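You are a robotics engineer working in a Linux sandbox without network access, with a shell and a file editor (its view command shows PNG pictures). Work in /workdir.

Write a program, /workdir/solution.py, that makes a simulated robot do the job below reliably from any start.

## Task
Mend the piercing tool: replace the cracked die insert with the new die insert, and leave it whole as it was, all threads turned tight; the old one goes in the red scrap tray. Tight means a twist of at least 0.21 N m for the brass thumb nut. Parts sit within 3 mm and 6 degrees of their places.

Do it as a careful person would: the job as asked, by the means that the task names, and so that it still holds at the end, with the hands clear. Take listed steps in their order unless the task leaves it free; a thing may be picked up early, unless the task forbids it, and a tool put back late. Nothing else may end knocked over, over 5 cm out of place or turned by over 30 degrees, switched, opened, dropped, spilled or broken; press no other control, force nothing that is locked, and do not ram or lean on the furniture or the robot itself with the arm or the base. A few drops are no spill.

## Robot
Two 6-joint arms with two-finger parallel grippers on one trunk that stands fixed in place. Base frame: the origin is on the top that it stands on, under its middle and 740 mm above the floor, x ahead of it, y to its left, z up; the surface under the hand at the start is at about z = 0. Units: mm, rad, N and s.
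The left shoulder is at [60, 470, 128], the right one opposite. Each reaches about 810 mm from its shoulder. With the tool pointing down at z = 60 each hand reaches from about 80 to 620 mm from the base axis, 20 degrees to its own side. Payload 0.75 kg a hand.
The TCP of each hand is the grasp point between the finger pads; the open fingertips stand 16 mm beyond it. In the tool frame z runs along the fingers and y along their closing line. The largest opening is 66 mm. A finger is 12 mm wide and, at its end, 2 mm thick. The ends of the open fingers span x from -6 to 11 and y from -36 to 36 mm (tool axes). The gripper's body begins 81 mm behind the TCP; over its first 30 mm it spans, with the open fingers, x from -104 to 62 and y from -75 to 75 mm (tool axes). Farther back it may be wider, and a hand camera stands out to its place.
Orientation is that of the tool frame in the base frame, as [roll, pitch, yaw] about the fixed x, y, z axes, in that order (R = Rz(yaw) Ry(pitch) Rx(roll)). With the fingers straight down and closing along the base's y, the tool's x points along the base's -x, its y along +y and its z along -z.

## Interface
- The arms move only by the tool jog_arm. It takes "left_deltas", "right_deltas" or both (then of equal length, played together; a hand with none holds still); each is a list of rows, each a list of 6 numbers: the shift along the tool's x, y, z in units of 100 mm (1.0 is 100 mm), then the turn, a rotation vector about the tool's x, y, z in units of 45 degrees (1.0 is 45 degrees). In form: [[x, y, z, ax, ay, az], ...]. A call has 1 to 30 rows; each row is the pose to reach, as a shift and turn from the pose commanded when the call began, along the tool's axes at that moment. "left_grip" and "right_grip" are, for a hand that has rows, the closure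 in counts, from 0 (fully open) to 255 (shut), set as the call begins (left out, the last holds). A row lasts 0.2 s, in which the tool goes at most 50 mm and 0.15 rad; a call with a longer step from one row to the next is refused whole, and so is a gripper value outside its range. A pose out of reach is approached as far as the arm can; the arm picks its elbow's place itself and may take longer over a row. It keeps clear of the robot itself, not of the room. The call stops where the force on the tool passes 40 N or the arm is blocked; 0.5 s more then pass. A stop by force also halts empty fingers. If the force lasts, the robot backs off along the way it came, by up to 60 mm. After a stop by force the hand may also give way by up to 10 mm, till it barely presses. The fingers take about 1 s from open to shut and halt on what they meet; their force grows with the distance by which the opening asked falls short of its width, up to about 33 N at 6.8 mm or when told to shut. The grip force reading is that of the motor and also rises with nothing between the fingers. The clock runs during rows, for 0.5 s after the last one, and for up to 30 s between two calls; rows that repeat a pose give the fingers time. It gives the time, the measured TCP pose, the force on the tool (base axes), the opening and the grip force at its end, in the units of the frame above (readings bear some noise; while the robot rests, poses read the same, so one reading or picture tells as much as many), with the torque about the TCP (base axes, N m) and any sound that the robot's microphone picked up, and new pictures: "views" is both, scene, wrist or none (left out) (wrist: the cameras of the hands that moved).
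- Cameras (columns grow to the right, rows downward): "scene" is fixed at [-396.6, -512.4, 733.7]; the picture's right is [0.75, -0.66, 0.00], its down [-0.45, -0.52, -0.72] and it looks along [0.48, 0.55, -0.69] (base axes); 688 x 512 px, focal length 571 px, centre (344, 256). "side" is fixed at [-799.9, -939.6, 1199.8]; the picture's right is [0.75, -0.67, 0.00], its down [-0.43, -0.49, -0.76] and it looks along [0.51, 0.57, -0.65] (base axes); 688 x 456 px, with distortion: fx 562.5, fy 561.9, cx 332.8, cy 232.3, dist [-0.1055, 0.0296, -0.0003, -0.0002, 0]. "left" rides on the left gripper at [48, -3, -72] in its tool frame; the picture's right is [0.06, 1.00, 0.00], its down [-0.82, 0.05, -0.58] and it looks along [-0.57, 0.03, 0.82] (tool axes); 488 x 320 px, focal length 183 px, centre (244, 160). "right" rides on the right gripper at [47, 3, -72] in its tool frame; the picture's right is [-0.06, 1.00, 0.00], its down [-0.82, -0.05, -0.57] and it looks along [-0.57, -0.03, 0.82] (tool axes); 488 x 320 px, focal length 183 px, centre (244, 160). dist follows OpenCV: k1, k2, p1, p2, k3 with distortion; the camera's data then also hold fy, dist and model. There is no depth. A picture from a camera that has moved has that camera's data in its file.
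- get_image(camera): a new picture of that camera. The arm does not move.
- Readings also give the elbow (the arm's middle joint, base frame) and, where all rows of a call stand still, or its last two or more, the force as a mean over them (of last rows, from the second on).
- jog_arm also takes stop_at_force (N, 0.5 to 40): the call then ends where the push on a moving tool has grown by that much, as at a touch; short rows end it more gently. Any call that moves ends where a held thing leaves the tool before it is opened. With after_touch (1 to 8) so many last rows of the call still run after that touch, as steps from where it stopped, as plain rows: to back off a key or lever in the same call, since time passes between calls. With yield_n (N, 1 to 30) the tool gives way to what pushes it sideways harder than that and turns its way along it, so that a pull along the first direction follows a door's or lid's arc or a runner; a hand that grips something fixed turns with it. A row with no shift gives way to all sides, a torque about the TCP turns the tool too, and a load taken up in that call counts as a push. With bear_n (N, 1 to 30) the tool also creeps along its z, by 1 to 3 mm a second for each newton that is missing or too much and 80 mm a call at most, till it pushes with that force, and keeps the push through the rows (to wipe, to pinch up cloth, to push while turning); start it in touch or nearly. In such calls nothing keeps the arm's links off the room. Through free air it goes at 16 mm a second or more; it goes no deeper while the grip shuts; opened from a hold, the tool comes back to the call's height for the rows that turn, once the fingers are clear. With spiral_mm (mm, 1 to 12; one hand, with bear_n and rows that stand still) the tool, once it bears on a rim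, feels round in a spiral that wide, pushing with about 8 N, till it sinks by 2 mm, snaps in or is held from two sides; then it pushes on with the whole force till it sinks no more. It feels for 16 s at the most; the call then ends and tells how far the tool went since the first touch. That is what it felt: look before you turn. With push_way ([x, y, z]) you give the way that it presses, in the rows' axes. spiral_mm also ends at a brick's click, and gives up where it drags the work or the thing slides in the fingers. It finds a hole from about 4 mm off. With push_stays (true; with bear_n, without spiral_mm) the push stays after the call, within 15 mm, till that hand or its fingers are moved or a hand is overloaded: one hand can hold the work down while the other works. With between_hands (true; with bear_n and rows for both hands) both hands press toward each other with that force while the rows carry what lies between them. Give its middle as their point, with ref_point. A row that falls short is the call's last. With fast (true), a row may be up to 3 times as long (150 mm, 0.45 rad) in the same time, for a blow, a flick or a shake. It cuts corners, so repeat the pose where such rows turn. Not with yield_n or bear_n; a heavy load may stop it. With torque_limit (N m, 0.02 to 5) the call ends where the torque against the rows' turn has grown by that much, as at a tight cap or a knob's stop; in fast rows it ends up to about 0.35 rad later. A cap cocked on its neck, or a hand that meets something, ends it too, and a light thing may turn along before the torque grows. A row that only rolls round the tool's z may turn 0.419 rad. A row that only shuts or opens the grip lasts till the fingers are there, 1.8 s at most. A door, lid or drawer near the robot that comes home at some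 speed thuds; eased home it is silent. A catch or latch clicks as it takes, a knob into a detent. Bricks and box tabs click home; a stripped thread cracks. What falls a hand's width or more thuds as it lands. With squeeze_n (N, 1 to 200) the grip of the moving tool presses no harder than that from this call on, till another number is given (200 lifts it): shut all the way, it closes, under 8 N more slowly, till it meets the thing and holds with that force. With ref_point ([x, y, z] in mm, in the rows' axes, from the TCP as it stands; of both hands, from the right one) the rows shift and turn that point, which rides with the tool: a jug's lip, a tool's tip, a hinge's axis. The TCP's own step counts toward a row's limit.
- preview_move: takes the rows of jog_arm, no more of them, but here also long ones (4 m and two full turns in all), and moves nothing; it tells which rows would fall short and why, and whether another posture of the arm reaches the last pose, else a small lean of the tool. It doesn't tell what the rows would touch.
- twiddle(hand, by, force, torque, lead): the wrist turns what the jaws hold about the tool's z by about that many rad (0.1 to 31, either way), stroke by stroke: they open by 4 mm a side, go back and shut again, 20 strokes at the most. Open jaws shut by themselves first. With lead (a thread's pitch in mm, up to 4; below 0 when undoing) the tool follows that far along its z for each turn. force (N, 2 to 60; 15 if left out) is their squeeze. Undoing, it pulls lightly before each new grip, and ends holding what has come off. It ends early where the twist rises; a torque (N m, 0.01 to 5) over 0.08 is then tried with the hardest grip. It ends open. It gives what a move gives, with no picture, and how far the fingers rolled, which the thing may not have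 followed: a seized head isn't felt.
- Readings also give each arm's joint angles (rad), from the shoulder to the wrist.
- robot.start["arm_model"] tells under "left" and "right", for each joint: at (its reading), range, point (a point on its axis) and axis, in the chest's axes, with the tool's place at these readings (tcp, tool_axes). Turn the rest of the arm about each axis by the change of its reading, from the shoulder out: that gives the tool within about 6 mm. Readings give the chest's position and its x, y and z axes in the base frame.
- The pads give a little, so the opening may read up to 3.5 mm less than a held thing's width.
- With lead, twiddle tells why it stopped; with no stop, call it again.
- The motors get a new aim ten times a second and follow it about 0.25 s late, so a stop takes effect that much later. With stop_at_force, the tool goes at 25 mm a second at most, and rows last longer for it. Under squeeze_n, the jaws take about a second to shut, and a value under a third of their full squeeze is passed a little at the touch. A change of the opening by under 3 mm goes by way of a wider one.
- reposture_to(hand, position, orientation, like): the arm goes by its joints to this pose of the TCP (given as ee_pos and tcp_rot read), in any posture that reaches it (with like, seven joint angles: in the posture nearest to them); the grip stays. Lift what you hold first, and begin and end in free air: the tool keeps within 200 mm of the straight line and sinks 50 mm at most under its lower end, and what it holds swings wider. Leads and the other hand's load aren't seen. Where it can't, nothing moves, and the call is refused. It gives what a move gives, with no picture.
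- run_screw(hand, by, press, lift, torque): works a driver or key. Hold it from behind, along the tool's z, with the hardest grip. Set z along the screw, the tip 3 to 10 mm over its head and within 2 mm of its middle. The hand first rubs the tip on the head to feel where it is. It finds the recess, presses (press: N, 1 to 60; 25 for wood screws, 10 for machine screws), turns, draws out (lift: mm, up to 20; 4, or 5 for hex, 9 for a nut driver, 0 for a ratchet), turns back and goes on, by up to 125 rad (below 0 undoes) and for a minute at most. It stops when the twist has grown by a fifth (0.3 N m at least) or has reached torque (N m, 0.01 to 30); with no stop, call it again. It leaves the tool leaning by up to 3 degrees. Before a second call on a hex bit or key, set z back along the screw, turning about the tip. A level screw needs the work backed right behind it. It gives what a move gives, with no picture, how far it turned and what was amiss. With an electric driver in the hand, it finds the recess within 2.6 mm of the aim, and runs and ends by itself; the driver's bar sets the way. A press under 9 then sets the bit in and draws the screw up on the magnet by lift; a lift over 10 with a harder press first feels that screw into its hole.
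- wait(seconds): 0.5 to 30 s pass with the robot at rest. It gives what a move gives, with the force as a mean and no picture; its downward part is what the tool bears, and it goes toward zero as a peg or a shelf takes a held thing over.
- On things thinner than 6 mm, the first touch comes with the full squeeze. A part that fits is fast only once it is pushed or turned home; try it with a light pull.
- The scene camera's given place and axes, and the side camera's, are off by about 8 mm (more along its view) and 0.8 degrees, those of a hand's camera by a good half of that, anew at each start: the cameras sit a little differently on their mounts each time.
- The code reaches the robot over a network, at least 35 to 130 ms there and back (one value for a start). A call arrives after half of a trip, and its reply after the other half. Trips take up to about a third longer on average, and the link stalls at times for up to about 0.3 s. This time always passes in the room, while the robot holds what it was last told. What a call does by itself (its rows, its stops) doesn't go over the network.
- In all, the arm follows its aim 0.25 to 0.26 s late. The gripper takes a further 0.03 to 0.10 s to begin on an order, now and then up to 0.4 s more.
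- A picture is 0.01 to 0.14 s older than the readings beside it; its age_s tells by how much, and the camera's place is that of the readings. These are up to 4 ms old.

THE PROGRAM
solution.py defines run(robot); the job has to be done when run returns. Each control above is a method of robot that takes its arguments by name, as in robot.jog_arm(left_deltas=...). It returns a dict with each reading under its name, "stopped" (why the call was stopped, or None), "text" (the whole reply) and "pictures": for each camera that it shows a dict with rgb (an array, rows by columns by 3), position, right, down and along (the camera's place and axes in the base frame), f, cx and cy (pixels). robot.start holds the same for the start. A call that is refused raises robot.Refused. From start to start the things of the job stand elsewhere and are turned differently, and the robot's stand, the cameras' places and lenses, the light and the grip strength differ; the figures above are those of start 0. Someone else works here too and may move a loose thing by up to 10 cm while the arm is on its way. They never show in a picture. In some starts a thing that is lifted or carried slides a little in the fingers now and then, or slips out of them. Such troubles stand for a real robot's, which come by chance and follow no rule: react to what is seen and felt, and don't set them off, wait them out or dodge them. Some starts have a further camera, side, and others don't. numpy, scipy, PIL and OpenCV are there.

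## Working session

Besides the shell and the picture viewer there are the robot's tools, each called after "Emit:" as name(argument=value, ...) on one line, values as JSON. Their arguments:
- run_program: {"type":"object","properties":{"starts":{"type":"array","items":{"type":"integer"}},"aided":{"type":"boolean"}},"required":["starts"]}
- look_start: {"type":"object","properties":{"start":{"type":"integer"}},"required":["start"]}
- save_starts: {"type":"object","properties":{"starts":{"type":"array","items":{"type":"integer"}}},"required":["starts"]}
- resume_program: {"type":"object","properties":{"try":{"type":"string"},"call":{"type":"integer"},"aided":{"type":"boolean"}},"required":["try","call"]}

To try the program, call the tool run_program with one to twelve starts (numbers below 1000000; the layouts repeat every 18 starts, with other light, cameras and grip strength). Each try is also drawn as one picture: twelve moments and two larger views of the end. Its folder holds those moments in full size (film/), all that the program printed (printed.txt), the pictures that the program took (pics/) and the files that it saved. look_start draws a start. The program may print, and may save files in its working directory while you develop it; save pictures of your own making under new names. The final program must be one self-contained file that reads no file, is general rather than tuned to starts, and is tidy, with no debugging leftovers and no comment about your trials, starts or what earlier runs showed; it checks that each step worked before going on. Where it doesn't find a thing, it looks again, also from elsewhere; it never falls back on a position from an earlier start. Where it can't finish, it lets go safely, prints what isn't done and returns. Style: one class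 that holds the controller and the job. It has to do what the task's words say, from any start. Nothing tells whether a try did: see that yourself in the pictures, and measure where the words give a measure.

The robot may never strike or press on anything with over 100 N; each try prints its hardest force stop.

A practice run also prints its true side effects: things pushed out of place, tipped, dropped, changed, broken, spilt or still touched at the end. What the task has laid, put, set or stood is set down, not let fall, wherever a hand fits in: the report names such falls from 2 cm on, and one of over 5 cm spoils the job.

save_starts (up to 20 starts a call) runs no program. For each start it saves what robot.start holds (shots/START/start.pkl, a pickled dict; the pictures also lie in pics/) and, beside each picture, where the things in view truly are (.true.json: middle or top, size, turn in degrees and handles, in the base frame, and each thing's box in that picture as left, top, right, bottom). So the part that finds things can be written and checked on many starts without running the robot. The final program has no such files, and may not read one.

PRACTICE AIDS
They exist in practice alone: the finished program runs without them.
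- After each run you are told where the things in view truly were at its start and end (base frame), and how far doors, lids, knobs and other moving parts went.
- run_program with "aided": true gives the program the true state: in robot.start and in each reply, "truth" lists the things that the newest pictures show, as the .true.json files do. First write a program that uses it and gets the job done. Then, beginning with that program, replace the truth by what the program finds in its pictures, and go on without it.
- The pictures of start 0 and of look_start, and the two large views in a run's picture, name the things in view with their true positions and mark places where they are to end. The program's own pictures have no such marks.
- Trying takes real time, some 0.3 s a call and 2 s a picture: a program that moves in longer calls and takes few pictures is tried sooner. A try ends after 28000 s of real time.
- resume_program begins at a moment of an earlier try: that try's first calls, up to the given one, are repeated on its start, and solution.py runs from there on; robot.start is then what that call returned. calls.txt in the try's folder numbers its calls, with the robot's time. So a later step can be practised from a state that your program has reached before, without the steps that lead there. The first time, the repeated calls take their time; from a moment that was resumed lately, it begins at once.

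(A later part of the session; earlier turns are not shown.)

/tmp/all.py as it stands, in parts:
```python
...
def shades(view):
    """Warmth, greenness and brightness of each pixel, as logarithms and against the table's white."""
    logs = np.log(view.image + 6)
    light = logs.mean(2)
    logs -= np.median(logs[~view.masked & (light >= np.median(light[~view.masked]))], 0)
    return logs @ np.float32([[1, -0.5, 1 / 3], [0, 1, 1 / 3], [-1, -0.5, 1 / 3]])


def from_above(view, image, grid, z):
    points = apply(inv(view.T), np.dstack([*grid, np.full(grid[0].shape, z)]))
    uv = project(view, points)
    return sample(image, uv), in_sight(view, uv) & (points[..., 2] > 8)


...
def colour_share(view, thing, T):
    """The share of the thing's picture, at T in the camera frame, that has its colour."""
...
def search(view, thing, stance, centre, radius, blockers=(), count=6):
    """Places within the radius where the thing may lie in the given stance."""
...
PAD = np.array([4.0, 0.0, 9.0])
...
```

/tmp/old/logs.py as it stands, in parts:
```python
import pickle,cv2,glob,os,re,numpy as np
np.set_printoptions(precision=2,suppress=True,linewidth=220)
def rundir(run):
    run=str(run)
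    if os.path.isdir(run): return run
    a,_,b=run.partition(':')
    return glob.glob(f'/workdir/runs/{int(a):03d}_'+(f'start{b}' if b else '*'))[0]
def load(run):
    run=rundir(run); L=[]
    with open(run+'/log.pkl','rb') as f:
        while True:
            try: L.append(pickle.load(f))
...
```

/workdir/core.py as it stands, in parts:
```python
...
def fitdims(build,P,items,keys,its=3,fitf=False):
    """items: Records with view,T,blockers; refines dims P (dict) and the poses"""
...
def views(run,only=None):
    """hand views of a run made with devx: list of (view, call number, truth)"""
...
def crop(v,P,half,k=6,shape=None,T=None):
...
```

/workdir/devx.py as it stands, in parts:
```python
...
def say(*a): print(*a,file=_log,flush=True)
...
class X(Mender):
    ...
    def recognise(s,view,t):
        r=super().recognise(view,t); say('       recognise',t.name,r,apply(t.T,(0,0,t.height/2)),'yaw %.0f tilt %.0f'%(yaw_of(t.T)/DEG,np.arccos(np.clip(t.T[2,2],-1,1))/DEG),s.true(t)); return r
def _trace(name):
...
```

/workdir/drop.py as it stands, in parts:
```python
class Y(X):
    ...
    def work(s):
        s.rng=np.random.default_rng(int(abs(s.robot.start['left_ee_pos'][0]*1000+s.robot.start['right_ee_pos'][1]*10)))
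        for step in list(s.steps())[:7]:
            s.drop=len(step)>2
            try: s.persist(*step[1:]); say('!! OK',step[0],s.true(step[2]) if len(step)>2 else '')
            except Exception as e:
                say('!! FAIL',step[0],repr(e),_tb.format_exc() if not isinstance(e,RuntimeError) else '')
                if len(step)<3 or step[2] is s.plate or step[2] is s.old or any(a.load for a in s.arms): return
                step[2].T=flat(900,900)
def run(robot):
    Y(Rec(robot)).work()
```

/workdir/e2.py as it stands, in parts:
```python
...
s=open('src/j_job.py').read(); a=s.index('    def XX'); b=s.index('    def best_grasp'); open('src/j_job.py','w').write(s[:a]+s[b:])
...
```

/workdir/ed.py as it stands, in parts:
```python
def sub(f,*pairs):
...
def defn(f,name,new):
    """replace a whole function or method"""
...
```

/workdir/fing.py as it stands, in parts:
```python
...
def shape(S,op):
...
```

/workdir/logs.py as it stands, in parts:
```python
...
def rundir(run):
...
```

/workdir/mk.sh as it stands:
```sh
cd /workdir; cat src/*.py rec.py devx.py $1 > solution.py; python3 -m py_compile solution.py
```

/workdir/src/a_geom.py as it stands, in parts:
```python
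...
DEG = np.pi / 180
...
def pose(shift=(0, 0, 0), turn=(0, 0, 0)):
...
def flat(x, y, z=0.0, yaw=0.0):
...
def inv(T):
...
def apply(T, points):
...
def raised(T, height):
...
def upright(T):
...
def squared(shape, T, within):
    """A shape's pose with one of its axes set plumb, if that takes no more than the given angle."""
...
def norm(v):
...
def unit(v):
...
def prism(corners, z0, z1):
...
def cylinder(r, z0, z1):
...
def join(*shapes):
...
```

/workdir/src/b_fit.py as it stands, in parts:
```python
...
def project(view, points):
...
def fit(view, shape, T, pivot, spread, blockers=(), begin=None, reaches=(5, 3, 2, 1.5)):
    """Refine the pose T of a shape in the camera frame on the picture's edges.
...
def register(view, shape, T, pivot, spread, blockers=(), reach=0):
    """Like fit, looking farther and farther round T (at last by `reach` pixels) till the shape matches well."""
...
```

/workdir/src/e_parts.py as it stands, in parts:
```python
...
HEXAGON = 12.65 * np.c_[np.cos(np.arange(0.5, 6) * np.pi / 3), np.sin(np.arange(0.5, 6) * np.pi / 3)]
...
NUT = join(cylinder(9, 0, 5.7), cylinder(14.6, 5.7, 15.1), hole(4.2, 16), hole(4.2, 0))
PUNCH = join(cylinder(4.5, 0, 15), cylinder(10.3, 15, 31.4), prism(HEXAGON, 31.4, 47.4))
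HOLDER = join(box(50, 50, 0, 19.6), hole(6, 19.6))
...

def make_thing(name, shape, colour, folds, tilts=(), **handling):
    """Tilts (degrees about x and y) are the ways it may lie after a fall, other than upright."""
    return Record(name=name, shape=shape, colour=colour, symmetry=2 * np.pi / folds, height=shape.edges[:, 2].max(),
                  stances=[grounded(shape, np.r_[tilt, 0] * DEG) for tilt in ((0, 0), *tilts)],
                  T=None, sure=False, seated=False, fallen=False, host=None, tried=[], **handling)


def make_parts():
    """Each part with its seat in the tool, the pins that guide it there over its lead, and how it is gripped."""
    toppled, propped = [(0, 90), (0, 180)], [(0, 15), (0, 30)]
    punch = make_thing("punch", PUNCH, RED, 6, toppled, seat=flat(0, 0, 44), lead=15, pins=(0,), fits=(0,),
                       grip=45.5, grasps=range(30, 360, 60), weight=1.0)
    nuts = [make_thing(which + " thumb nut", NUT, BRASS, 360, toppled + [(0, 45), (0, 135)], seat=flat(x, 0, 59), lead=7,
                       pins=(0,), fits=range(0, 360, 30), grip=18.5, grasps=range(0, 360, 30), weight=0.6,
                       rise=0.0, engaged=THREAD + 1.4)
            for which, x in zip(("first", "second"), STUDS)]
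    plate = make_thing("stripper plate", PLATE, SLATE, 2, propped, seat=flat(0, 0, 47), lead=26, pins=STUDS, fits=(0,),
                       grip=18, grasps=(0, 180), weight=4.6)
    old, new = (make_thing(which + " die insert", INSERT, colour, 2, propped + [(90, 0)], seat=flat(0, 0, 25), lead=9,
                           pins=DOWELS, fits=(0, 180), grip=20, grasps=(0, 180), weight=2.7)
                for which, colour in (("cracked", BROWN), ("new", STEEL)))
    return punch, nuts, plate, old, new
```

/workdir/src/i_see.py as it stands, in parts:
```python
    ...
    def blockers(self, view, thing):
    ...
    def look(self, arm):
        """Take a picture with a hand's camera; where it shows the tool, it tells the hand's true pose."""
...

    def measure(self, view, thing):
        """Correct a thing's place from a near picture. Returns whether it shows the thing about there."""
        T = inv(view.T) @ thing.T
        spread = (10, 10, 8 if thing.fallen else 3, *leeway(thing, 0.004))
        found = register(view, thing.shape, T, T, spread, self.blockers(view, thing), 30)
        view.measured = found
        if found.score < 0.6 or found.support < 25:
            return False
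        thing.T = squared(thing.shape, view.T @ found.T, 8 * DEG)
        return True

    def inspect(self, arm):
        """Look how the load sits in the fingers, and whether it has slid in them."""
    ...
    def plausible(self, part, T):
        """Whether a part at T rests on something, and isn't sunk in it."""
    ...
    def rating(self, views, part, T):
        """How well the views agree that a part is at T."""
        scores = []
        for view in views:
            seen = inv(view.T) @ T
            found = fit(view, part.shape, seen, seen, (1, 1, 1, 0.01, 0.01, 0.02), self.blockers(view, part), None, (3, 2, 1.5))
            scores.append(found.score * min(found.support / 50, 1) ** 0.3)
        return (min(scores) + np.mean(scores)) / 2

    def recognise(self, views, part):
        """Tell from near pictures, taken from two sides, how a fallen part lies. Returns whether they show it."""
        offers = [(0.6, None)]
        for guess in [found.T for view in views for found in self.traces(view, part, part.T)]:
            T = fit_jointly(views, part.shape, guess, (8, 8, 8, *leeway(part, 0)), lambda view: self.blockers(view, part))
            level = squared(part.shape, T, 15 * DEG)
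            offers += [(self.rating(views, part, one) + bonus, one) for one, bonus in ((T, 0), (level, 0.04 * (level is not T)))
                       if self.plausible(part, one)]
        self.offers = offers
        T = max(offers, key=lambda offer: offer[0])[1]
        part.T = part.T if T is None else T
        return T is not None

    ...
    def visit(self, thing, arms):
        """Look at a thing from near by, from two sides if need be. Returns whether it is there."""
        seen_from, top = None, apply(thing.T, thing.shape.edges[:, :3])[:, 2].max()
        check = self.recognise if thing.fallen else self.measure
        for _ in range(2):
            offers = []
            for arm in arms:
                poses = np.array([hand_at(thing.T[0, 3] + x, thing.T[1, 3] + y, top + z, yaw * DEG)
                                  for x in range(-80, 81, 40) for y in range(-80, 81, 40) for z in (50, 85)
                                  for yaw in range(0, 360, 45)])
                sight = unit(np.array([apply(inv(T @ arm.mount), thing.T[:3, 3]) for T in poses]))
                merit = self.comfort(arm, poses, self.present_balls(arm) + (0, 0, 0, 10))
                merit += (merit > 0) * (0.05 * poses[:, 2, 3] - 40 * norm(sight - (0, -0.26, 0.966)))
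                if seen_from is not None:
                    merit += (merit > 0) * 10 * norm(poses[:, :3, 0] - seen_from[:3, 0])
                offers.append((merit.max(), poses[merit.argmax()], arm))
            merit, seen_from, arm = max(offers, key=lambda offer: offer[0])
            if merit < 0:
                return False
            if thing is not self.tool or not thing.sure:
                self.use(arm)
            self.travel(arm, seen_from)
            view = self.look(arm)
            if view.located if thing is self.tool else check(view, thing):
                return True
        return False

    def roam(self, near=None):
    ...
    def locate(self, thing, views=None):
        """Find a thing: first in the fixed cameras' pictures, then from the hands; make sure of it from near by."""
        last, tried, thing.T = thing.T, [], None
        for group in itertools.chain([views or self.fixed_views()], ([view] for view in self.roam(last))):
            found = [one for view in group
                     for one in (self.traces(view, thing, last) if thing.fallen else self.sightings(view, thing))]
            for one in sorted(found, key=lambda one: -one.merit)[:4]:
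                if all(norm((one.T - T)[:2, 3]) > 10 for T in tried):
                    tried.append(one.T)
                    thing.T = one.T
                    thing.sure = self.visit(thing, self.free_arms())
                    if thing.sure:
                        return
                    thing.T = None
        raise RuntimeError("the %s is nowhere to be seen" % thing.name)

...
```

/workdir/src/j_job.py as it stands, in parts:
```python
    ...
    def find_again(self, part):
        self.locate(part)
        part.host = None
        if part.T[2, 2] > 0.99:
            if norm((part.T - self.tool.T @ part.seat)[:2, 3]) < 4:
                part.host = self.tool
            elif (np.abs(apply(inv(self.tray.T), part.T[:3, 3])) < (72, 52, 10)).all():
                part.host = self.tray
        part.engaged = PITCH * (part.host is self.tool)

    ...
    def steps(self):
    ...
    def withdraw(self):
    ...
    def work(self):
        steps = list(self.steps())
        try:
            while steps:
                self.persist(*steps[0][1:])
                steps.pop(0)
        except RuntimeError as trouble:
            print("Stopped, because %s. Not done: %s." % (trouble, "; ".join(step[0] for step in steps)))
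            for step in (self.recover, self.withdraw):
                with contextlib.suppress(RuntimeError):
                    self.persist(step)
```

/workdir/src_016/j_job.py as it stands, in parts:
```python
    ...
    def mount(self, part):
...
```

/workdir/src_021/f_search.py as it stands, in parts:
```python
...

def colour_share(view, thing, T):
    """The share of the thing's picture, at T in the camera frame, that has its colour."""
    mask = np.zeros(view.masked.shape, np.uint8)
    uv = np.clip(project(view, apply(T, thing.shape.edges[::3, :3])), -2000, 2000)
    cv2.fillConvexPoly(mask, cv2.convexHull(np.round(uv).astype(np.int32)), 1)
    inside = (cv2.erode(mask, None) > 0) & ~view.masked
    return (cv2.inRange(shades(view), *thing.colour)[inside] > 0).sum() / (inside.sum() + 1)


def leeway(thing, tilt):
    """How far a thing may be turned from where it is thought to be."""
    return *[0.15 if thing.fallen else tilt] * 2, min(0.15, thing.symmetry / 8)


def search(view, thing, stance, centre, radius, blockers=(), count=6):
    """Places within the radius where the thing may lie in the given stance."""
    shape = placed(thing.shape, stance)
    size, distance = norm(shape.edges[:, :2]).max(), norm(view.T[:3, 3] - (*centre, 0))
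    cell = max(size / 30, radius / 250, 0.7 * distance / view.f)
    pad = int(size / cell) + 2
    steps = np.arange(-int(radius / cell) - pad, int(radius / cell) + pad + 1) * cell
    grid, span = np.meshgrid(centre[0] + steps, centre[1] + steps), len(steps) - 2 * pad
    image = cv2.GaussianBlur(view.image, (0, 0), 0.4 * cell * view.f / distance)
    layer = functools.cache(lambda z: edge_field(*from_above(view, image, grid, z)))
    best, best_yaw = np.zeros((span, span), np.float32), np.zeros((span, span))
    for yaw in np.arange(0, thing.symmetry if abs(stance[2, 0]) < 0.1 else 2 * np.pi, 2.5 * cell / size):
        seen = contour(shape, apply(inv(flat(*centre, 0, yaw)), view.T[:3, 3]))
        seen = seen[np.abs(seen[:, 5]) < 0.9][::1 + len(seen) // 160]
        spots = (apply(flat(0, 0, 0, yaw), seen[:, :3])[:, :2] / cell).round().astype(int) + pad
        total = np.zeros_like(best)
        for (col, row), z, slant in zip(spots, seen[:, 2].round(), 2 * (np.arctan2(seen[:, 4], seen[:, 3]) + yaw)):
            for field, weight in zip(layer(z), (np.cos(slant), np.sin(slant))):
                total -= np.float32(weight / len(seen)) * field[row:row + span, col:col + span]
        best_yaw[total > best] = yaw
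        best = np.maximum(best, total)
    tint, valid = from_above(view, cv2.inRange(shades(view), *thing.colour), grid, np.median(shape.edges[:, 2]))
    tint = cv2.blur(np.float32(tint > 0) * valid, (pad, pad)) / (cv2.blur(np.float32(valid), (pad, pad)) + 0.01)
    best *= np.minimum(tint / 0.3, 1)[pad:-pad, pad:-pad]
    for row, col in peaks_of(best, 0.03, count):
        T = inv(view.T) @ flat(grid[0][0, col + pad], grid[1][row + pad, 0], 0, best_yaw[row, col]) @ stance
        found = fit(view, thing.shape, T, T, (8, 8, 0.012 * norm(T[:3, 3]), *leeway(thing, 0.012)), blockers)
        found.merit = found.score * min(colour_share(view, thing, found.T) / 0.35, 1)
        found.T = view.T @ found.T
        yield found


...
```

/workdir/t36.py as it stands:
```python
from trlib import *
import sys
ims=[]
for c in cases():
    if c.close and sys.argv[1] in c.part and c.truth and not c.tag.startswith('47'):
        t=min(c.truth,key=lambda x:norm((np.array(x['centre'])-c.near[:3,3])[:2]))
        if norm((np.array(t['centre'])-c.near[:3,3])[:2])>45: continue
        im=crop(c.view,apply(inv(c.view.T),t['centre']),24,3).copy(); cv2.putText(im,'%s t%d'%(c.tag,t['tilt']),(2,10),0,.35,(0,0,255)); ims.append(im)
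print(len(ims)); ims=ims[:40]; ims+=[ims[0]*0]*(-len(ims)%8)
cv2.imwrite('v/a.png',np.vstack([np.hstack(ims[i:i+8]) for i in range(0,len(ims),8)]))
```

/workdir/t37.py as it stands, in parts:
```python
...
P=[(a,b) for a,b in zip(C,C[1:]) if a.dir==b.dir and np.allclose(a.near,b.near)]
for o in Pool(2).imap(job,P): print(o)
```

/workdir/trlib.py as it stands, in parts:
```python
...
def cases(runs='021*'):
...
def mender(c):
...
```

```bash
cd /workdir; cat > e4.py <<'EOF'
from ed import *
defn('f','leeway','''
def leeway(thing, tilt):
    """How far a thing may be turned from where it is thought to be."""
    return tilt, tilt, min(0.15, thing.symmetry / 8)
''')
sub('f','''0.7 * distance / view.f)
''','''0.7 * distance / view.f, 1.0)
''','''*leeway(thing, 0.012)), blockers)
        found.merit = found.score * min(colour_share(view, thing, found.T) / 0.35, 1)
''','''*leeway(thing, tilt)), blockers)
        found.merit = found.score * min(share_of(view, coloured, thing.shape, found.T) / thing.coloured, 1)
''','''    tint, valid = from_above(view, cv2.inRange(shades(view), *thing.colour), grid, np.median(shape.edges[:, 2]))
''','''    coloured, tilt = cv2.inRange(shades(view), *thing.colour), 0.15 if thing.fallen else 0.012
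    tint, valid = from_above(view, coloured, grid, np.median(shape.edges[:, 2]))
''')
defn('f','colour_share','''
def share_of(view, marked, shape, T):
    """The share of marked pixels in the picture of a shape at T (camera frame)."""
    mask = np.zeros(view.masked.shape, np.uint8)
    uv = np.clip(project(view, apply(T, shape.edges[::3, :3])), -2000, 2000)
    cv2.fillConvexPoly(mask, cv2.convexHull(np.round(uv).astype(np.int32)), 1)
    inside = (cv2.erode(mask, None) > 0) & ~view.masked
    return (marked[inside] > 0).sum() / (inside.sum() + 1)
''')
sub('e','tilts=(), **handling):\n    """Tilts (degrees about x and y) are the ways it may lie after a fall, other than upright."""',
'tilts=(), coloured=0.35, **handling):\n    """Tilts (degrees about x and y) are the ways it may lie after a fall; so much of it is seen to be coloured."""',
'''                  T=None, sure=False''','''                  coloured=coloured, T=None, sure=False''','RED, 6, toppled, seat','RED, 6, toppled, 0.1, seat')
defn('i','measure','''
    def measure(self, view, thing):
        """Correct a thing's place from a near picture. Returns whether it shows the thing about there."""
        T, propped = inv(view.T) @ thing.T, np.abs(thing.T[2, :3]).max() < 0.999
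        found = register(view, thing.shape, T, T, (10, 10, 3, *leeway(thing, 0.05 if propped else 0.004)),
                         self.blockers(view, thing), 30)
        view.measured = found
        if found.score < 0.6 or found.support < 25:
            return False
        thing.T = squared(thing.shape, view.T @ found.T, 3 * DEG)
        return True
''')
sub('i','''        seen_from, top = None, apply(thing.T, thing.shape.edges[:, :3])[:, 2].max()
        check = self.recognise if thing.fallen else self.measure
''','''        views, top = [], apply(thing.T, thing.shape.edges[:, :3])[:, 2].max()
        best_sight = (0, 0, 1) if thing.fallen else (0, -0.26, 0.966)
''','''sight - (0, -0.26, 0.966)))
                if seen_from is not None:
                    merit += (merit > 0) * 10 * norm(poses[:, :3, 0] - seen_from[:3, 0])
''','''sight - best_sight))
                for view in views:
                    apart = norm(unit((poses @ arm.mount - thing.T)[:, :3, 3]) - unit((view.T - thing.T)[:3, 3]))
                    merit += (merit > 0) * (50 * np.minimum(apart, 0.7) - 3 * arm.resting)
''','''            view = self.look(arm)
            if view.located if thing is self.tool else check(view, thing):
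                return True
        return False
''','''            views.append(self.look(arm))
            if views[-1].located if thing is self.tool else not thing.fallen and self.measure(views[-1], thing):
                return True
        return thing.fallen and self.recognise(views, thing)
''','''            for one in sorted(found, key=lambda one: -one.merit)[:4]:
''','''            for one in sorted(found, key=lambda one: -one.merit)[:4] + [Record(T=last)] * thing.fallen:
''')
sub('devx.py',"""        r=super().recognise(view,t); say(""","""        r=super().recognise(view,t); say('       offers',['%.2f z%.0f t%.0f'%(m,apply(T,(0,0,t.height/2))[2],np.arccos(np.clip(T[2,2],-1,1))/DEG) for m,T in sorted(s.offers[1:],key=lambda o:-o[0])[:6]]); say(""")
EOF
python3 e4.py; sed -n '/def locate/,/nowhere/p' src/i_see.py
```

```text
    def locate(self, thing, views=None):
        """Find a thing: first in the fixed cameras' pictures, then from the hands; make sure of it from near by."""
        last, tried, thing.T = thing.T, [], None
        for group in itertools.chain([views or self.fixed_views()], ([view] for view in self.roam(last))):
            found = [one for view in group
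                     for one in (self.traces(view, thing, last) if thing.fallen else self.sightings(view, thing))]
            for one in sorted(found, key=lambda one: -one.merit)[:4] + [Record(T=last)] * thing.fallen:
                if all(norm((one.T - T)[:2, 3]) > 10 for T in tried):
                    tried.append(one.T)
                    thing.T = one.T
                    thing.sure = self.visit(thing, self.free_arms())
                    if thing.sure:
                        return
                    thing.T = None
        raise RuntimeError("the %s is nowhere to be seen" % thing.name)
```

```bash
cd /workdir; cat > e4.py <<'EOF'
from ed import *
sub('i','''        last, tried, thing.T = thing.T, [], None
''','''        last = thing.last = thing.last if thing.T is None else thing.T
        tried, thing.T, thing.sure = [], None, False
''','''> 10 for T in tried''','''> (50 if thing.fallen else 10) for T in tried''')
sub('e','T=None, sure=False','T=None, last=None, sure=False')
sub('j','''        self.locate(part)
        part.host = None
''','''        with contextlib.suppress(RuntimeError):
            self.locate(part)
        if not part.sure:
            part.fallen = True
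            self.withdraw()
            self.locate(part)
        part.host = None
''')
sub('drop.py','''        for step in list(s.steps())[:7]:
''','''        S=list(s.steps())
        for step in [S[i] for i in (0,1,-2,1,2,2,2,3,4,4,5,6)]:
''','''                if len(step)<3 or step[2] is s.plate or step[2] is s.old or any(a.load for a in s.arms): return
                step[2].T=flat(900,900)
''','''                if len(step)<3 or step[2] is s.plate or step[2] is s.old or any(a.load for a in s.arms): return
                step[2].T=flat(900,900); step[2].lost=1
''','''            s.drop=len(step)>2
''','''            s.drop=len(step)>2
            if s.drop and hasattr(step[2],'lost'): continue
''')
EOF
python3 e4.py; export OMP_NUM_THREADS=1; python3 dry.py 0 16 | cut -c1-200; time python3 t37.py 021 punch; ./mk.sh drop.py
```

```text
 0 calls 418 rows 3657 looks 118 gap 16 7 elb 486 518 20s R:pun L:fir(-75,90) R:sec(150,-45) R:str(150,-165) L:cra(-240,0) R:new/0/15(0,120) R:new R:str L:fir R:sec R:pun
16 calls 403 rows 3348 looks 113 gap 7 8 elb 467 467 17s L:pun R:fir(-150,-60) L:sec(100,-90) L:str(150,-150) R:cra(-240,0) L:new L:str R:fir L:sec L:pun
50/42 pun 15s  TRUE z25 t0 d445
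50/54 pun 15s  TRUE z25 t0 d32
50/70 pun 19s  TRUE z25 t0 d12
50/76 pun 15s  TRUE z25 t0 d8
50/91 pun 19s  TRUE z25 t0 d87
50/97 pun 15s  TRUE z25 t0 d70
55/42 pun 15s  TRUE z45 t0 d7
55/47 pun 20s  TRUE z45 t0 d23
55/53 pun 17s  TRUE z45 t0 d42
55/62 pun 16s  TRUE z45 t0 d333
55/81 pun 15s  TRUE z45 t0 d21
55/100 pun 17s  TRUE z45 t0 d385
59/40 pun 16s  TRUE z68 t0 d3
59/46 pun 16s  TRUE z68 t0 d15
59/52 pun 14s  TRUE z68 t0 d299
59/62 pun 14s  TRUE z68 t0 d186
59/75 pun 19s  TRUE z68 t0 d10/tmp/all.py:312: RuntimeWarning: divide by zero encountered in divide
  prior = np.diag(1 / np.asarray(spread, float) ** 2)
/tmp/all.py:284: RuntimeWarning: divide by zero encountered in divide
  prior = np.diag(1 / np.asarray(spread, float) ** 2)
/tmp/all.py:303: RuntimeWarning: invalid value encountered in matmul
  change = change + np.linalg.solve(info + prior, J.T @ (w * miss) - prior @ change)
/tmp/all.py:316: RuntimeWarning: invalid value encountered in matmul
  sum((found.info + prior) @ found.change for found in fits))
/tmp/all.py:312: RuntimeWarning: divide by zero encountered in divide
  prior = np.diag(1 / np.asarray(spread, float) ** 2)
/tmp/all.py:284: RuntimeWarning: divide by zero encountered in divide
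  prior = np.diag(1 / np.asarray(spread, float) ** 2)
/tmp/all.py:303: RuntimeWarning: invalid value encountered in matmul
  change = change + np.linalg.solve(info + prior, J.T @ (w * miss) - prior @ change)
/tmp/all.py:316: RuntimeWarning: invalid value encountered in matmul
  sum((found.info + prior) @ found.change for found in fits))

real	2m27.068s
user	4m22.846s
sys	0m12.199s
```

```bash
cd /workdir; sed -i 's/leeway(part, 0))/leeway(part, 0.15))/' src/i_see.py; export OMP_NUM_THREADS=1; python3 t36.py punch; cat > t38.py <<'EOF'
from trlib import *
import sys
for c in cases(sys.argv[1]+'*'):
    if c.close and c.tag in sys.argv[2:]:
        m,p=mender(c); print(c.tag,[(t['centre'],t['tilt']) for t in c.truth],c.view.T[:3,3]); R=[]
        for st,z in itertools.product(p.stances,(0,22,44,66)):
            R+=list(search(c.view,p,raised(st,z),c.near[:2,3],110,m.blockers(c.view,p),3))
        for f in sorted(R,key=lambda f:-f.score)[:4]: print('  %.2f %.2f %d'%(f.score,f.merit,f.support),apply(f.T,(0,0,p.height/2)),'t%.0f'%(np.arccos(f.T[2,2])/DEG),m.plausible(p,f.T))
EOF
python3 t38.py 021 50/70 50/76 55/42 59/40 59/46
```

```text
24
50/70 [([237.0, -163.0, 25.0], 0)] [231.76 -67.95 206.16]
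  0.56 0.56 38 [ 234.08 -169.71   23.66] t172 True
  0.54 0.44 43 [ 236.38 -143.8    65.39] t8 False
  0.54 0.54 44 [ 233.07 -149.68   66.89] t172 False
  0.52 0.52 26 [ 246.27 -179.01    8.47] t94 True
50/76 [([237.0, -163.0, 25.0], 0)] [ 280.05 -176.69  207.92]
  0.60 0.19 27 [ 234.6  -174.85   23.  ] t9 True
  0.54 0.13 19 [ 241.61 -173.11   44.05] t3 True
  0.53 0.14 24 [ 243.56 -171.8    68.11] t169 False
  0.52 0.09 40 [ 249.91 -175.53   89.31] t176 False
55/42 [([58.0, 231.0, 45.0], 0)] [ 20.91 225.99 221.96]
  0.58 0.09 25 [ 55.77 233.35  43.79] t5 True
  0.43 0.06 29 [ 48.29 229.13  90.16] t177 False
  0.41 0.09 15 [ 58.05 234.45  23.46] t5 True
  0.39 0.09 14 [ 55.52 233.66  46.25] t170 True
59/40 [([180.0, -50.0, 68.0], 0)] [175.3   41.61 251.4 ]
  0.63 0.63 7 [177.66 -58.13  45.52] t177 False
  0.59 0.59 7 [178.13 -58.05  45.85] t176 False
  0.55 0.50 23 [180.16 -49.38  54.65] t90 False
  0.53 0.53 19 [179.42 -57.13  46.44] t4 False
59/46 [([180.0, -50.0, 68.0], 0)] [168.26  28.02 245.89]
  0.76 0.76 8 [181.85 -47.76  45.66] t176 False
  0.55 0.39 21 [182.71 -49.05  54.94] t90 False
  0.53 0.53 17 [179.21 -54.29  68.25] t167 True
  0.51 0.45 18 [179.26 -49.7   52.89] t92 False
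```

View /workdir/v/a.png

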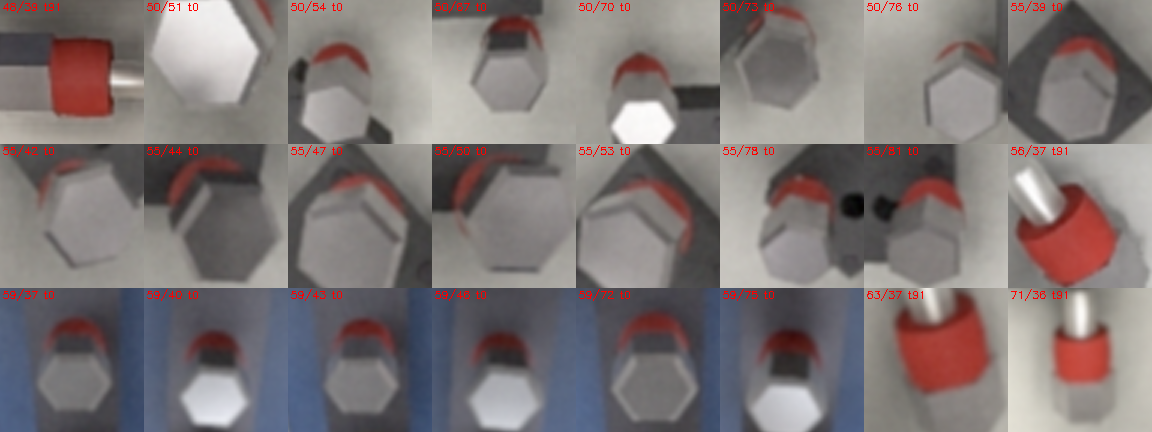

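```bash
cd /workdir; export OMP_NUM_THREADS=1; cat > t39.py <<'EOF'
from core import *
items=[]
for st in (38,39,41,42,43,44,46,51,70):
    txt=open(rundir('20:%d'%st)+'/dev.txt').read()
    N=[int(n) for n in re.findall(r'(\d+) look.*\n +measure punch True',txt)]
    for v in views('20:%d'%st,N):
        items.append(Record(view=v,T=inv(v.T)@v.things['punch'][0],blockers=[(HOLDER,inv(v.T)@v.things['punch holder'][0])]))
def build(P): return join(cylinder(4.5,0,15),cylinder(P['r'],15,P['z1']),prism(HEXAGON*P['R']/12.65,P['z1'],P['z2']),prism(HEXAGON*P['k']/12.65,40,P['z3']))
def sc(sh): return np.percentile([register(o.view,sh,o.T,o.T,(10,10,3,.004,.004,.13),o.blockers,30).score for o in items],[0,10,50,90])
print(len(items),sc(PUNCH))
for k in (10.4,10.9,11.4):
  for z2 in (47,47.5,48): print(k,z2,sc(build(dict(r=10.3,z1=31.4,R=12.65,z2=z2,k=k,z3=49))))
P=dict(r=10.3,z1=31.4,R=12.65,z2=47.5,k=10.9,z3=49)
for o in items: o.T=register(o.view,build(P),o.T,o.T,(10,10,3,.004,.004,.13),o.blockers,30).T
fitdims(build,P,items,['r','z1','z2','k'],5); print(sc(build(P)))
ims=[crop(o.view,apply(o.T,(0,0,38)),32,3,build(P),o.T) for o in items[:12:2]]; cv2.imwrite('v/a.png',np.hstack(ims))
EOF
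python3 t39.py
```

```text
36 [0.73 0.88 0.93 0.97]
10.4 47 [0.86 0.88 0.94 0.97]
10.4 47.5 [0.83 0.88 0.93 0.97]
10.4 48 [0.83 0.87 0.92 0.97]
10.9 47 [0.81 0.86 0.92 0.95]
10.9 47.5 [0.81 0.86 0.92 0.95]
10.9 48 [0.79 0.83 0.9  0.96]
11.4 47 [0.69 0.74 0.86 0.91]
11.4 47.5 [0.73 0.77 0.86 0.92]
11.4 48 [0.73 0.77 0.87 0.92]
r=10.97(0.03) z1=31.26(0.10) z2=46.86(0.06) k=10.43(0.02) f 182.9 res 0.087 scores [0.86 0.89 0.94 0.99]
[0.85 0.89 0.94 0.97]
```

View /workdir/v/a.png

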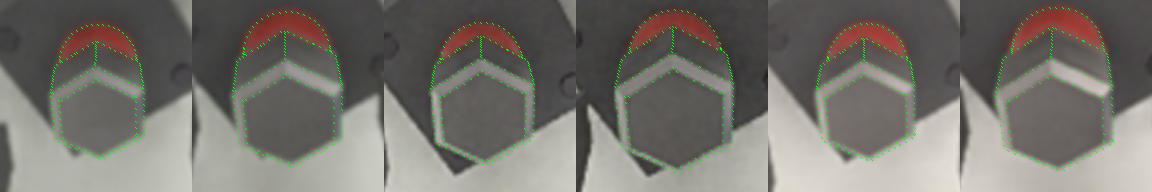

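```bash
cd /workdir; export OMP_NUM_THREADS=1; cat > t40.py <<'EOF'
from core import *
def build(r): return join(cylinder(4.5,0,15),cylinder(r,15,31.2),prism(HEXAGON,31.2,47),prism(HEXAGON*.825,40,49))
S=[PUNCH,build(10.3),build(10.65),build(11)]; R=[];Q=[]
for st in (38,39,41,42,43,44,46,51,70):
    txt=open(rundir('20:%d'%st)+'/dev.txt').read()
    for b in txt.split('PICK punch')[1:]:
        n,ch=re.search(r'(\d+) look.*\n +held \S+ \d+ \[(.*?)\]',b).groups(); ch=np.array(ch.split(),float)
        v,=views('20:%d'%st,[int(n)]); ih=inv(v.tcp)@v.things['punch'][0]; back=inv(v.mount)
        F=[register(v,s,back@ih,back@pose(PAD),(1.5,.5,.6,.004,.006,.01)) for s in S]; R.append([[f.score,*(v.mount@f.T-ih)[:3,3]] for f in F])
    n=re.findall(r'(\d+) look',txt.split('PICK punch')[1].split('touch')[0])[-1]; v,=views('20:%d'%st,[int(n)]); T=inv(v.T)@v.things['punch'][0]
    F=[register(v,s,T,T,(3,3,3,.004,.004,.1)) for s in S]; Q.append([[f.score,*(inv(v.tcp)@v.T@(f.T-T))[:3,3]] for f in F])
for X in R,Q: print(np.c_[np.median(X,0),np.std(X,0)])
EOF
python3 t40.py
```

```text
[[ 0.96  0.48 -0.05  0.08  0.03  0.35  0.08  1.05]
 [ 0.95  0.78 -0.02 -0.87  0.03  0.3   0.06  0.71]
 [ 0.95  0.32 -0.02 -0.67  0.04  0.3   0.08  0.7 ]
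 [ 0.96 -0.12 -0.02 -0.33  0.04  0.28  0.09  0.67]]
[[ 0.97  0.14 -0.01 -0.23  0.02  0.17  0.05  0.43]
 [ 0.97  0.13  0.   -0.27  0.02  0.13  0.05  0.27]
 [ 0.98 -0.2  -0.03  0.03  0.01  0.16  0.03  0.33]
 [ 0.98 -0.5  -0.04  0.2   0.02  0.18  0.06  0.41]]
```

```bash
cd /workdir; export OMP_NUM_THREADS=1; python3 - <<'EOF'
from ed import *
sub('e','PUNCH = join(cylinder(4.5, 0, 15), cylinder(10.3, 15, 31.4), prism(HEXAGON, 31.4, 47.4))','PUNCH = join(cylinder(4.5, 0, 15), cylinder(10.6, 15, 31.2), prism(HEXAGON, 31.2, 47), prism(0.825 * HEXAGON, 40, 49))')
EOF
python3 t38.py 021 50/70 50/76 55/42 59/40 59/46 59/37
```

```text
50/70 [([237.0, -163.0, 25.0], 0)] [231.76 -67.95 206.16]
  0.59 0.59 26 [ 247.55 -180.38    6.24] t89 False
  0.55 0.55 36 [ 234.   -169.45   24.14] t172 True
  0.53 0.52 45 [ 233.31 -148.     68.71] t170 False
  0.49 0.47 37 [ 233.84 -166.35   20.57] t78 True
50/76 [([237.0, -163.0, 25.0], 0)] [ 280.05 -176.69  207.92]
  0.54 0.11 43 [ 244.81 -172.93   69.07] t175 False
  0.52 0.08 28 [ 250.16 -177.32   67.63] t2 False
  0.49 0.16 13 [ 237.91 -172.38   24.26] t5 True
  0.48 0.08 32 [ 248.16 -175.87   90.42] t173 False
55/42 [([58.0, 231.0, 45.0], 0)] [ 20.91 225.99 221.96]
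  0.55 0.13 11 [ 58.05 234.18  24.74] t5 True
  0.50 0.09 24 [ 52.21 230.28  45.79] t3 True
  0.47 0.04 39 [ 32.15 235.33  88.17] t4 False
  0.41 0.05 16 [ 52.19 230.64  69.52] t168 False
59/37 [([180.0, -50.0, 68.0], 0)] [ 172.35 -147.23  255.29]
  0.58 0.58 22 [210.96  61.83  71.32] t91 False
  0.56 0.56 31 [178.48 -54.51  68.86] t176 False
  0.53 0.53 22 [153.39  57.67  89.22] t10 False
  0.51 0.51 24 [165.49  57.95  75.91] t86 False
59/40 [([180.0, -50.0, 68.0], 0)] [175.3   41.61 251.4 ]
  0.68 0.61 23 [178.86 -50.87  54.61] t89 False
  0.53 0.53 32 [178.65 -52.11  67.63] t174 False
  0.51 0.51 7 [178.35 -57.53  46.69] t176 False
  0.48 0.48 6 [178.11 -57.74  46.35] t177 False
59/46 [([180.0, -50.0, 68.0], 0)] [168.26  28.02 245.89]
  0.55 0.47 18 [178.65 -50.2   51.89] t95 False
  0.46 0.46 32 [178.34 -53.2   68.81] t169 True
  0.46 0.46 6 [180.15 -57.68  46.44] t176 False
  0.36 0.33 34 [177.71 -44.69  90.39] t173 True
```

```bash
cd /workdir; export OMP_NUM_THREADS=1; python3 - <<'EOF'
from ed import *
sub('f','''    tint = cv2.blur(np.float32(tint > 0) * valid, (pad, pad)) / (cv2.blur(np.float32(valid), (pad, pad)) + 0.01)
    best *= np.minimum(tint / 0.3, 1)[pad:-pad, pad:-pad]
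''','''    patch = (round(0.35 * pad / thing.coloured),) * 2
    tint = cv2.blur(np.float32(tint > 0) * valid, patch) / (cv2.blur(np.float32(valid), patch) + 0.01)
    best *= np.minimum(0.4 * tint / thing.coloured ** 2, 1)[pad:-pad, pad:-pad]
''')
EOF
python3 t38.py 021 50/70 50/76 55/42 59/40 59/46 59/37 | cut -c1-80; python3 t37.py 021 50/54 50/70 50/76 55/42 55/81 59/40 59/46 59/75
```

```text
50/70 [([237.0, -163.0, 25.0], 0)] [231.76 -67.95 206.16]
  0.87 0.87 28 [ 233.81 -170.04   25.6 ] t2 True
  0.63 0.55 27 [ 233.56 -160.21   45.75] t5 False
  0.63 0.00 65 [ 234.74 -164.84   66.93] t176 False
  0.55 0.00 37 [ 259.51 -183.43   39.61] t85 False
50/76 [([237.0, -163.0, 25.0], 0)] [ 280.05 -176.69  207.92]
  0.84 0.16 40 [ 233.78 -171.17   25.13] t0 True
  0.66 0.00 33 [ 228.63 -170.35   24.17] t177 True
  0.58 0.09 35 [ 237.65 -171.75   46.11] t2 True
  0.53 0.00 19 [ 263.77 -190.09   24.59] t4 True
55/42 [([58.0, 231.0, 45.0], 0)] [ 20.91 225.99 221.96]
  0.76 0.00 15 [ 62.64 235.06  25.55] t7 True
  0.76 0.08 34 [ 56.1  233.22  46.24] t0 True
  0.53 0.00 29 [ 62.29 234.03  45.1 ] t177 True
  0.49 0.03 37 [ 28.38 236.25  90.65] t2 False
59/37 [([180.0, -50.0, 68.0], 0)] [ 172.35 -147.23  255.29]
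  0.83 0.83 24 [178.43 -53.76  68.64] t2 True
  0.66 0.66 53 [178.49 -58.53  91.89] t174 False
  0.62 0.61 6 [178.23 -42.7   46.82] t2 False
  0.59 0.00 15 [190.89 -13.77  56.6 ] t87 True
59/40 [([180.0, -50.0, 68.0], 0)] [175.3   41.61 251.4 ]
  0.61 0.61 19 [179.09 -52.12  67.34] t6 True
  0.60 0.44 31 [178.82 -43.47  89.59] t5 True
  0.59 0.00 28 [180.11 -51.89  90.37] t3 False
  0.57 0.18 6 [180.79 -66.99  46.96] t3 False
59/46 [([180.0, -50.0, 68.0], 0)] [168.26  28.02 245.89]
  0.79 0.55 32 [179.81 -54.    68.01] t3 True
  0.64 0.00 17 [189.41 -93.06  57.64] t86 True
  0.64 0.10 6 [179.66 -66.18  46.87] t2 False
  0.54 0.54 6 [183.32 -49.52  46.68] t177 False
Still running in the background as job /tmp/bash_jobs.1000/8cfd96f8cdd7 (pid 7026).
```

```bash
sleep 20; top -b -n1 | head -12 | tail -7; cat /tmp/bash_jobs.1000/8cfd96f8cdd7/stdout | tail -9; cat /tmp/bash_jobs.1000/8cfd96f8cdd7/stderr | tail -5
```

```text
  PID USER      PR  NI    VIRT    RES    SHR S  %CPU  %MEM     TIME+ COMMAND
  440 root      20   0   20848  15404   5700 S   4.9   0.4   4:19.43 python3.13
    1 root      10 -10   66304  13856  10132 S   0.0   0.3   2:01.62 process_a+
    2 root      20   0       0      0      0 S   0.0   0.0   0:00.01 kthreadd
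    3 root      20   0       0      0      0 S   0.0   0.0   0:00.00 pool_work+
    4 root       0 -20       0      0      0 I   0.0   0.0   0:00.00 kworker/R+
  0.61 0.61 19 [179.09 -52.12  67.34] t6 True
  0.60 0.44 31 [178.82 -43.47  89.59] t5 True
  0.59 0.00 28 [180.11 -51.89  90.37] t3 False
  0.57 0.18 6 [180.79 -66.99  46.96] t3 False
59/46 [([180.0, -50.0, 68.0], 0)] [168.26  28.02 245.89]
  0.79 0.55 32 [179.81 -54.    68.01] t3 True
  0.64 0.00 17 [189.41 -93.06  57.64] t86 True
  0.64 0.10 6 [179.66 -66.18  46.87] t2 False
  0.54 0.54 6 [183.32 -49.52  46.68] t177 False
```

```bash
cd /workdir; kill -- -$(cat /tmp/bash_jobs.1000/8cfd96f8cdd7/pid); export OMP_NUM_THREADS=1; free -m | head -2; sed -i 's/for o in Pool(2).imap(job,P): print(o)/for o in map(job,P): print(o,flush=True)/' t37.py; timeout 400 python3 t37.py 021 50/51 50/54 50/67 50/70 50/73 50/76 55/39 55/42 55/78 55/81 59/37 59/40 59/43 59/46 59/72 59/75
```

```text
               total        used        free      shared  buff/cache   available
Mem:            3984         406        3636          13         131        3578
50/54 pun 13s | 0.81 z25 t0 | 0.46 z31 t180  TRUE z25 t0 d8
50/70 pun 14s | 0.82 z24 t0 | 0.46 z29 t180 | 0.43 z39 t180  TRUE z25 t0 d8
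50/76 pun 14s  TRUE z25 t0 d8
55/42 pun 13s | 0.74 z44 t0 | 0.47 z49 t180 | 0.43 z33 t5  TRUE z45 t0 d3
55/81 pun 14s | 0.91 z45 t0 | 0.49 z34 t0 | 0.45 z49 t180  TRUE z45 t0 d3
59/40 pun 13s | 0.53 z78 t0 | 0.51 z74 t173 | 0.50 z85 t0  TRUE z68 t0 d8
59/46 pun 13s | 0.50 z76 t2 | 0.31 z68 t165 | 0.06 z19 t164  TRUE z68 t0 d6
59/75 pun 12s | 0.88 z70 t0  TRUE z68 t0 d4
```

```bash
cd /workdir; export OMP_NUM_THREADS=1; python3 - <<'EOF'
from ed import *
sub('i','''fit(view, part.shape, seen, seen, (1, 1, 1, 0.01, 0.01, 0.02), self.blockers(view, part), None, (3, 2, 1.5))''','''fit(view, part.shape, seen, seen, (2, 2, 2, 0.01, 0.01, 0.03), self.blockers(view, part))''')
EOF
timeout 300 python3 t37.py 021 59/37 59/40 59/43 59/46 50/51 50/54; ./mk.sh drop.py
```

```text
50/54 pun 12s | 0.82 z25 t0 | 0.50 z31 t171  TRUE z25 t0 d8
59/40 pun 12s | 0.55 z78 t0 | 0.51 z74 t173 | 0.47 z85 t0  TRUE z68 t0 d8
59/46 pun 12s | 0.56 z76 t0 | 0.33 z68 t165 | 0.06 z19 t164  TRUE z68 t0 d7
```

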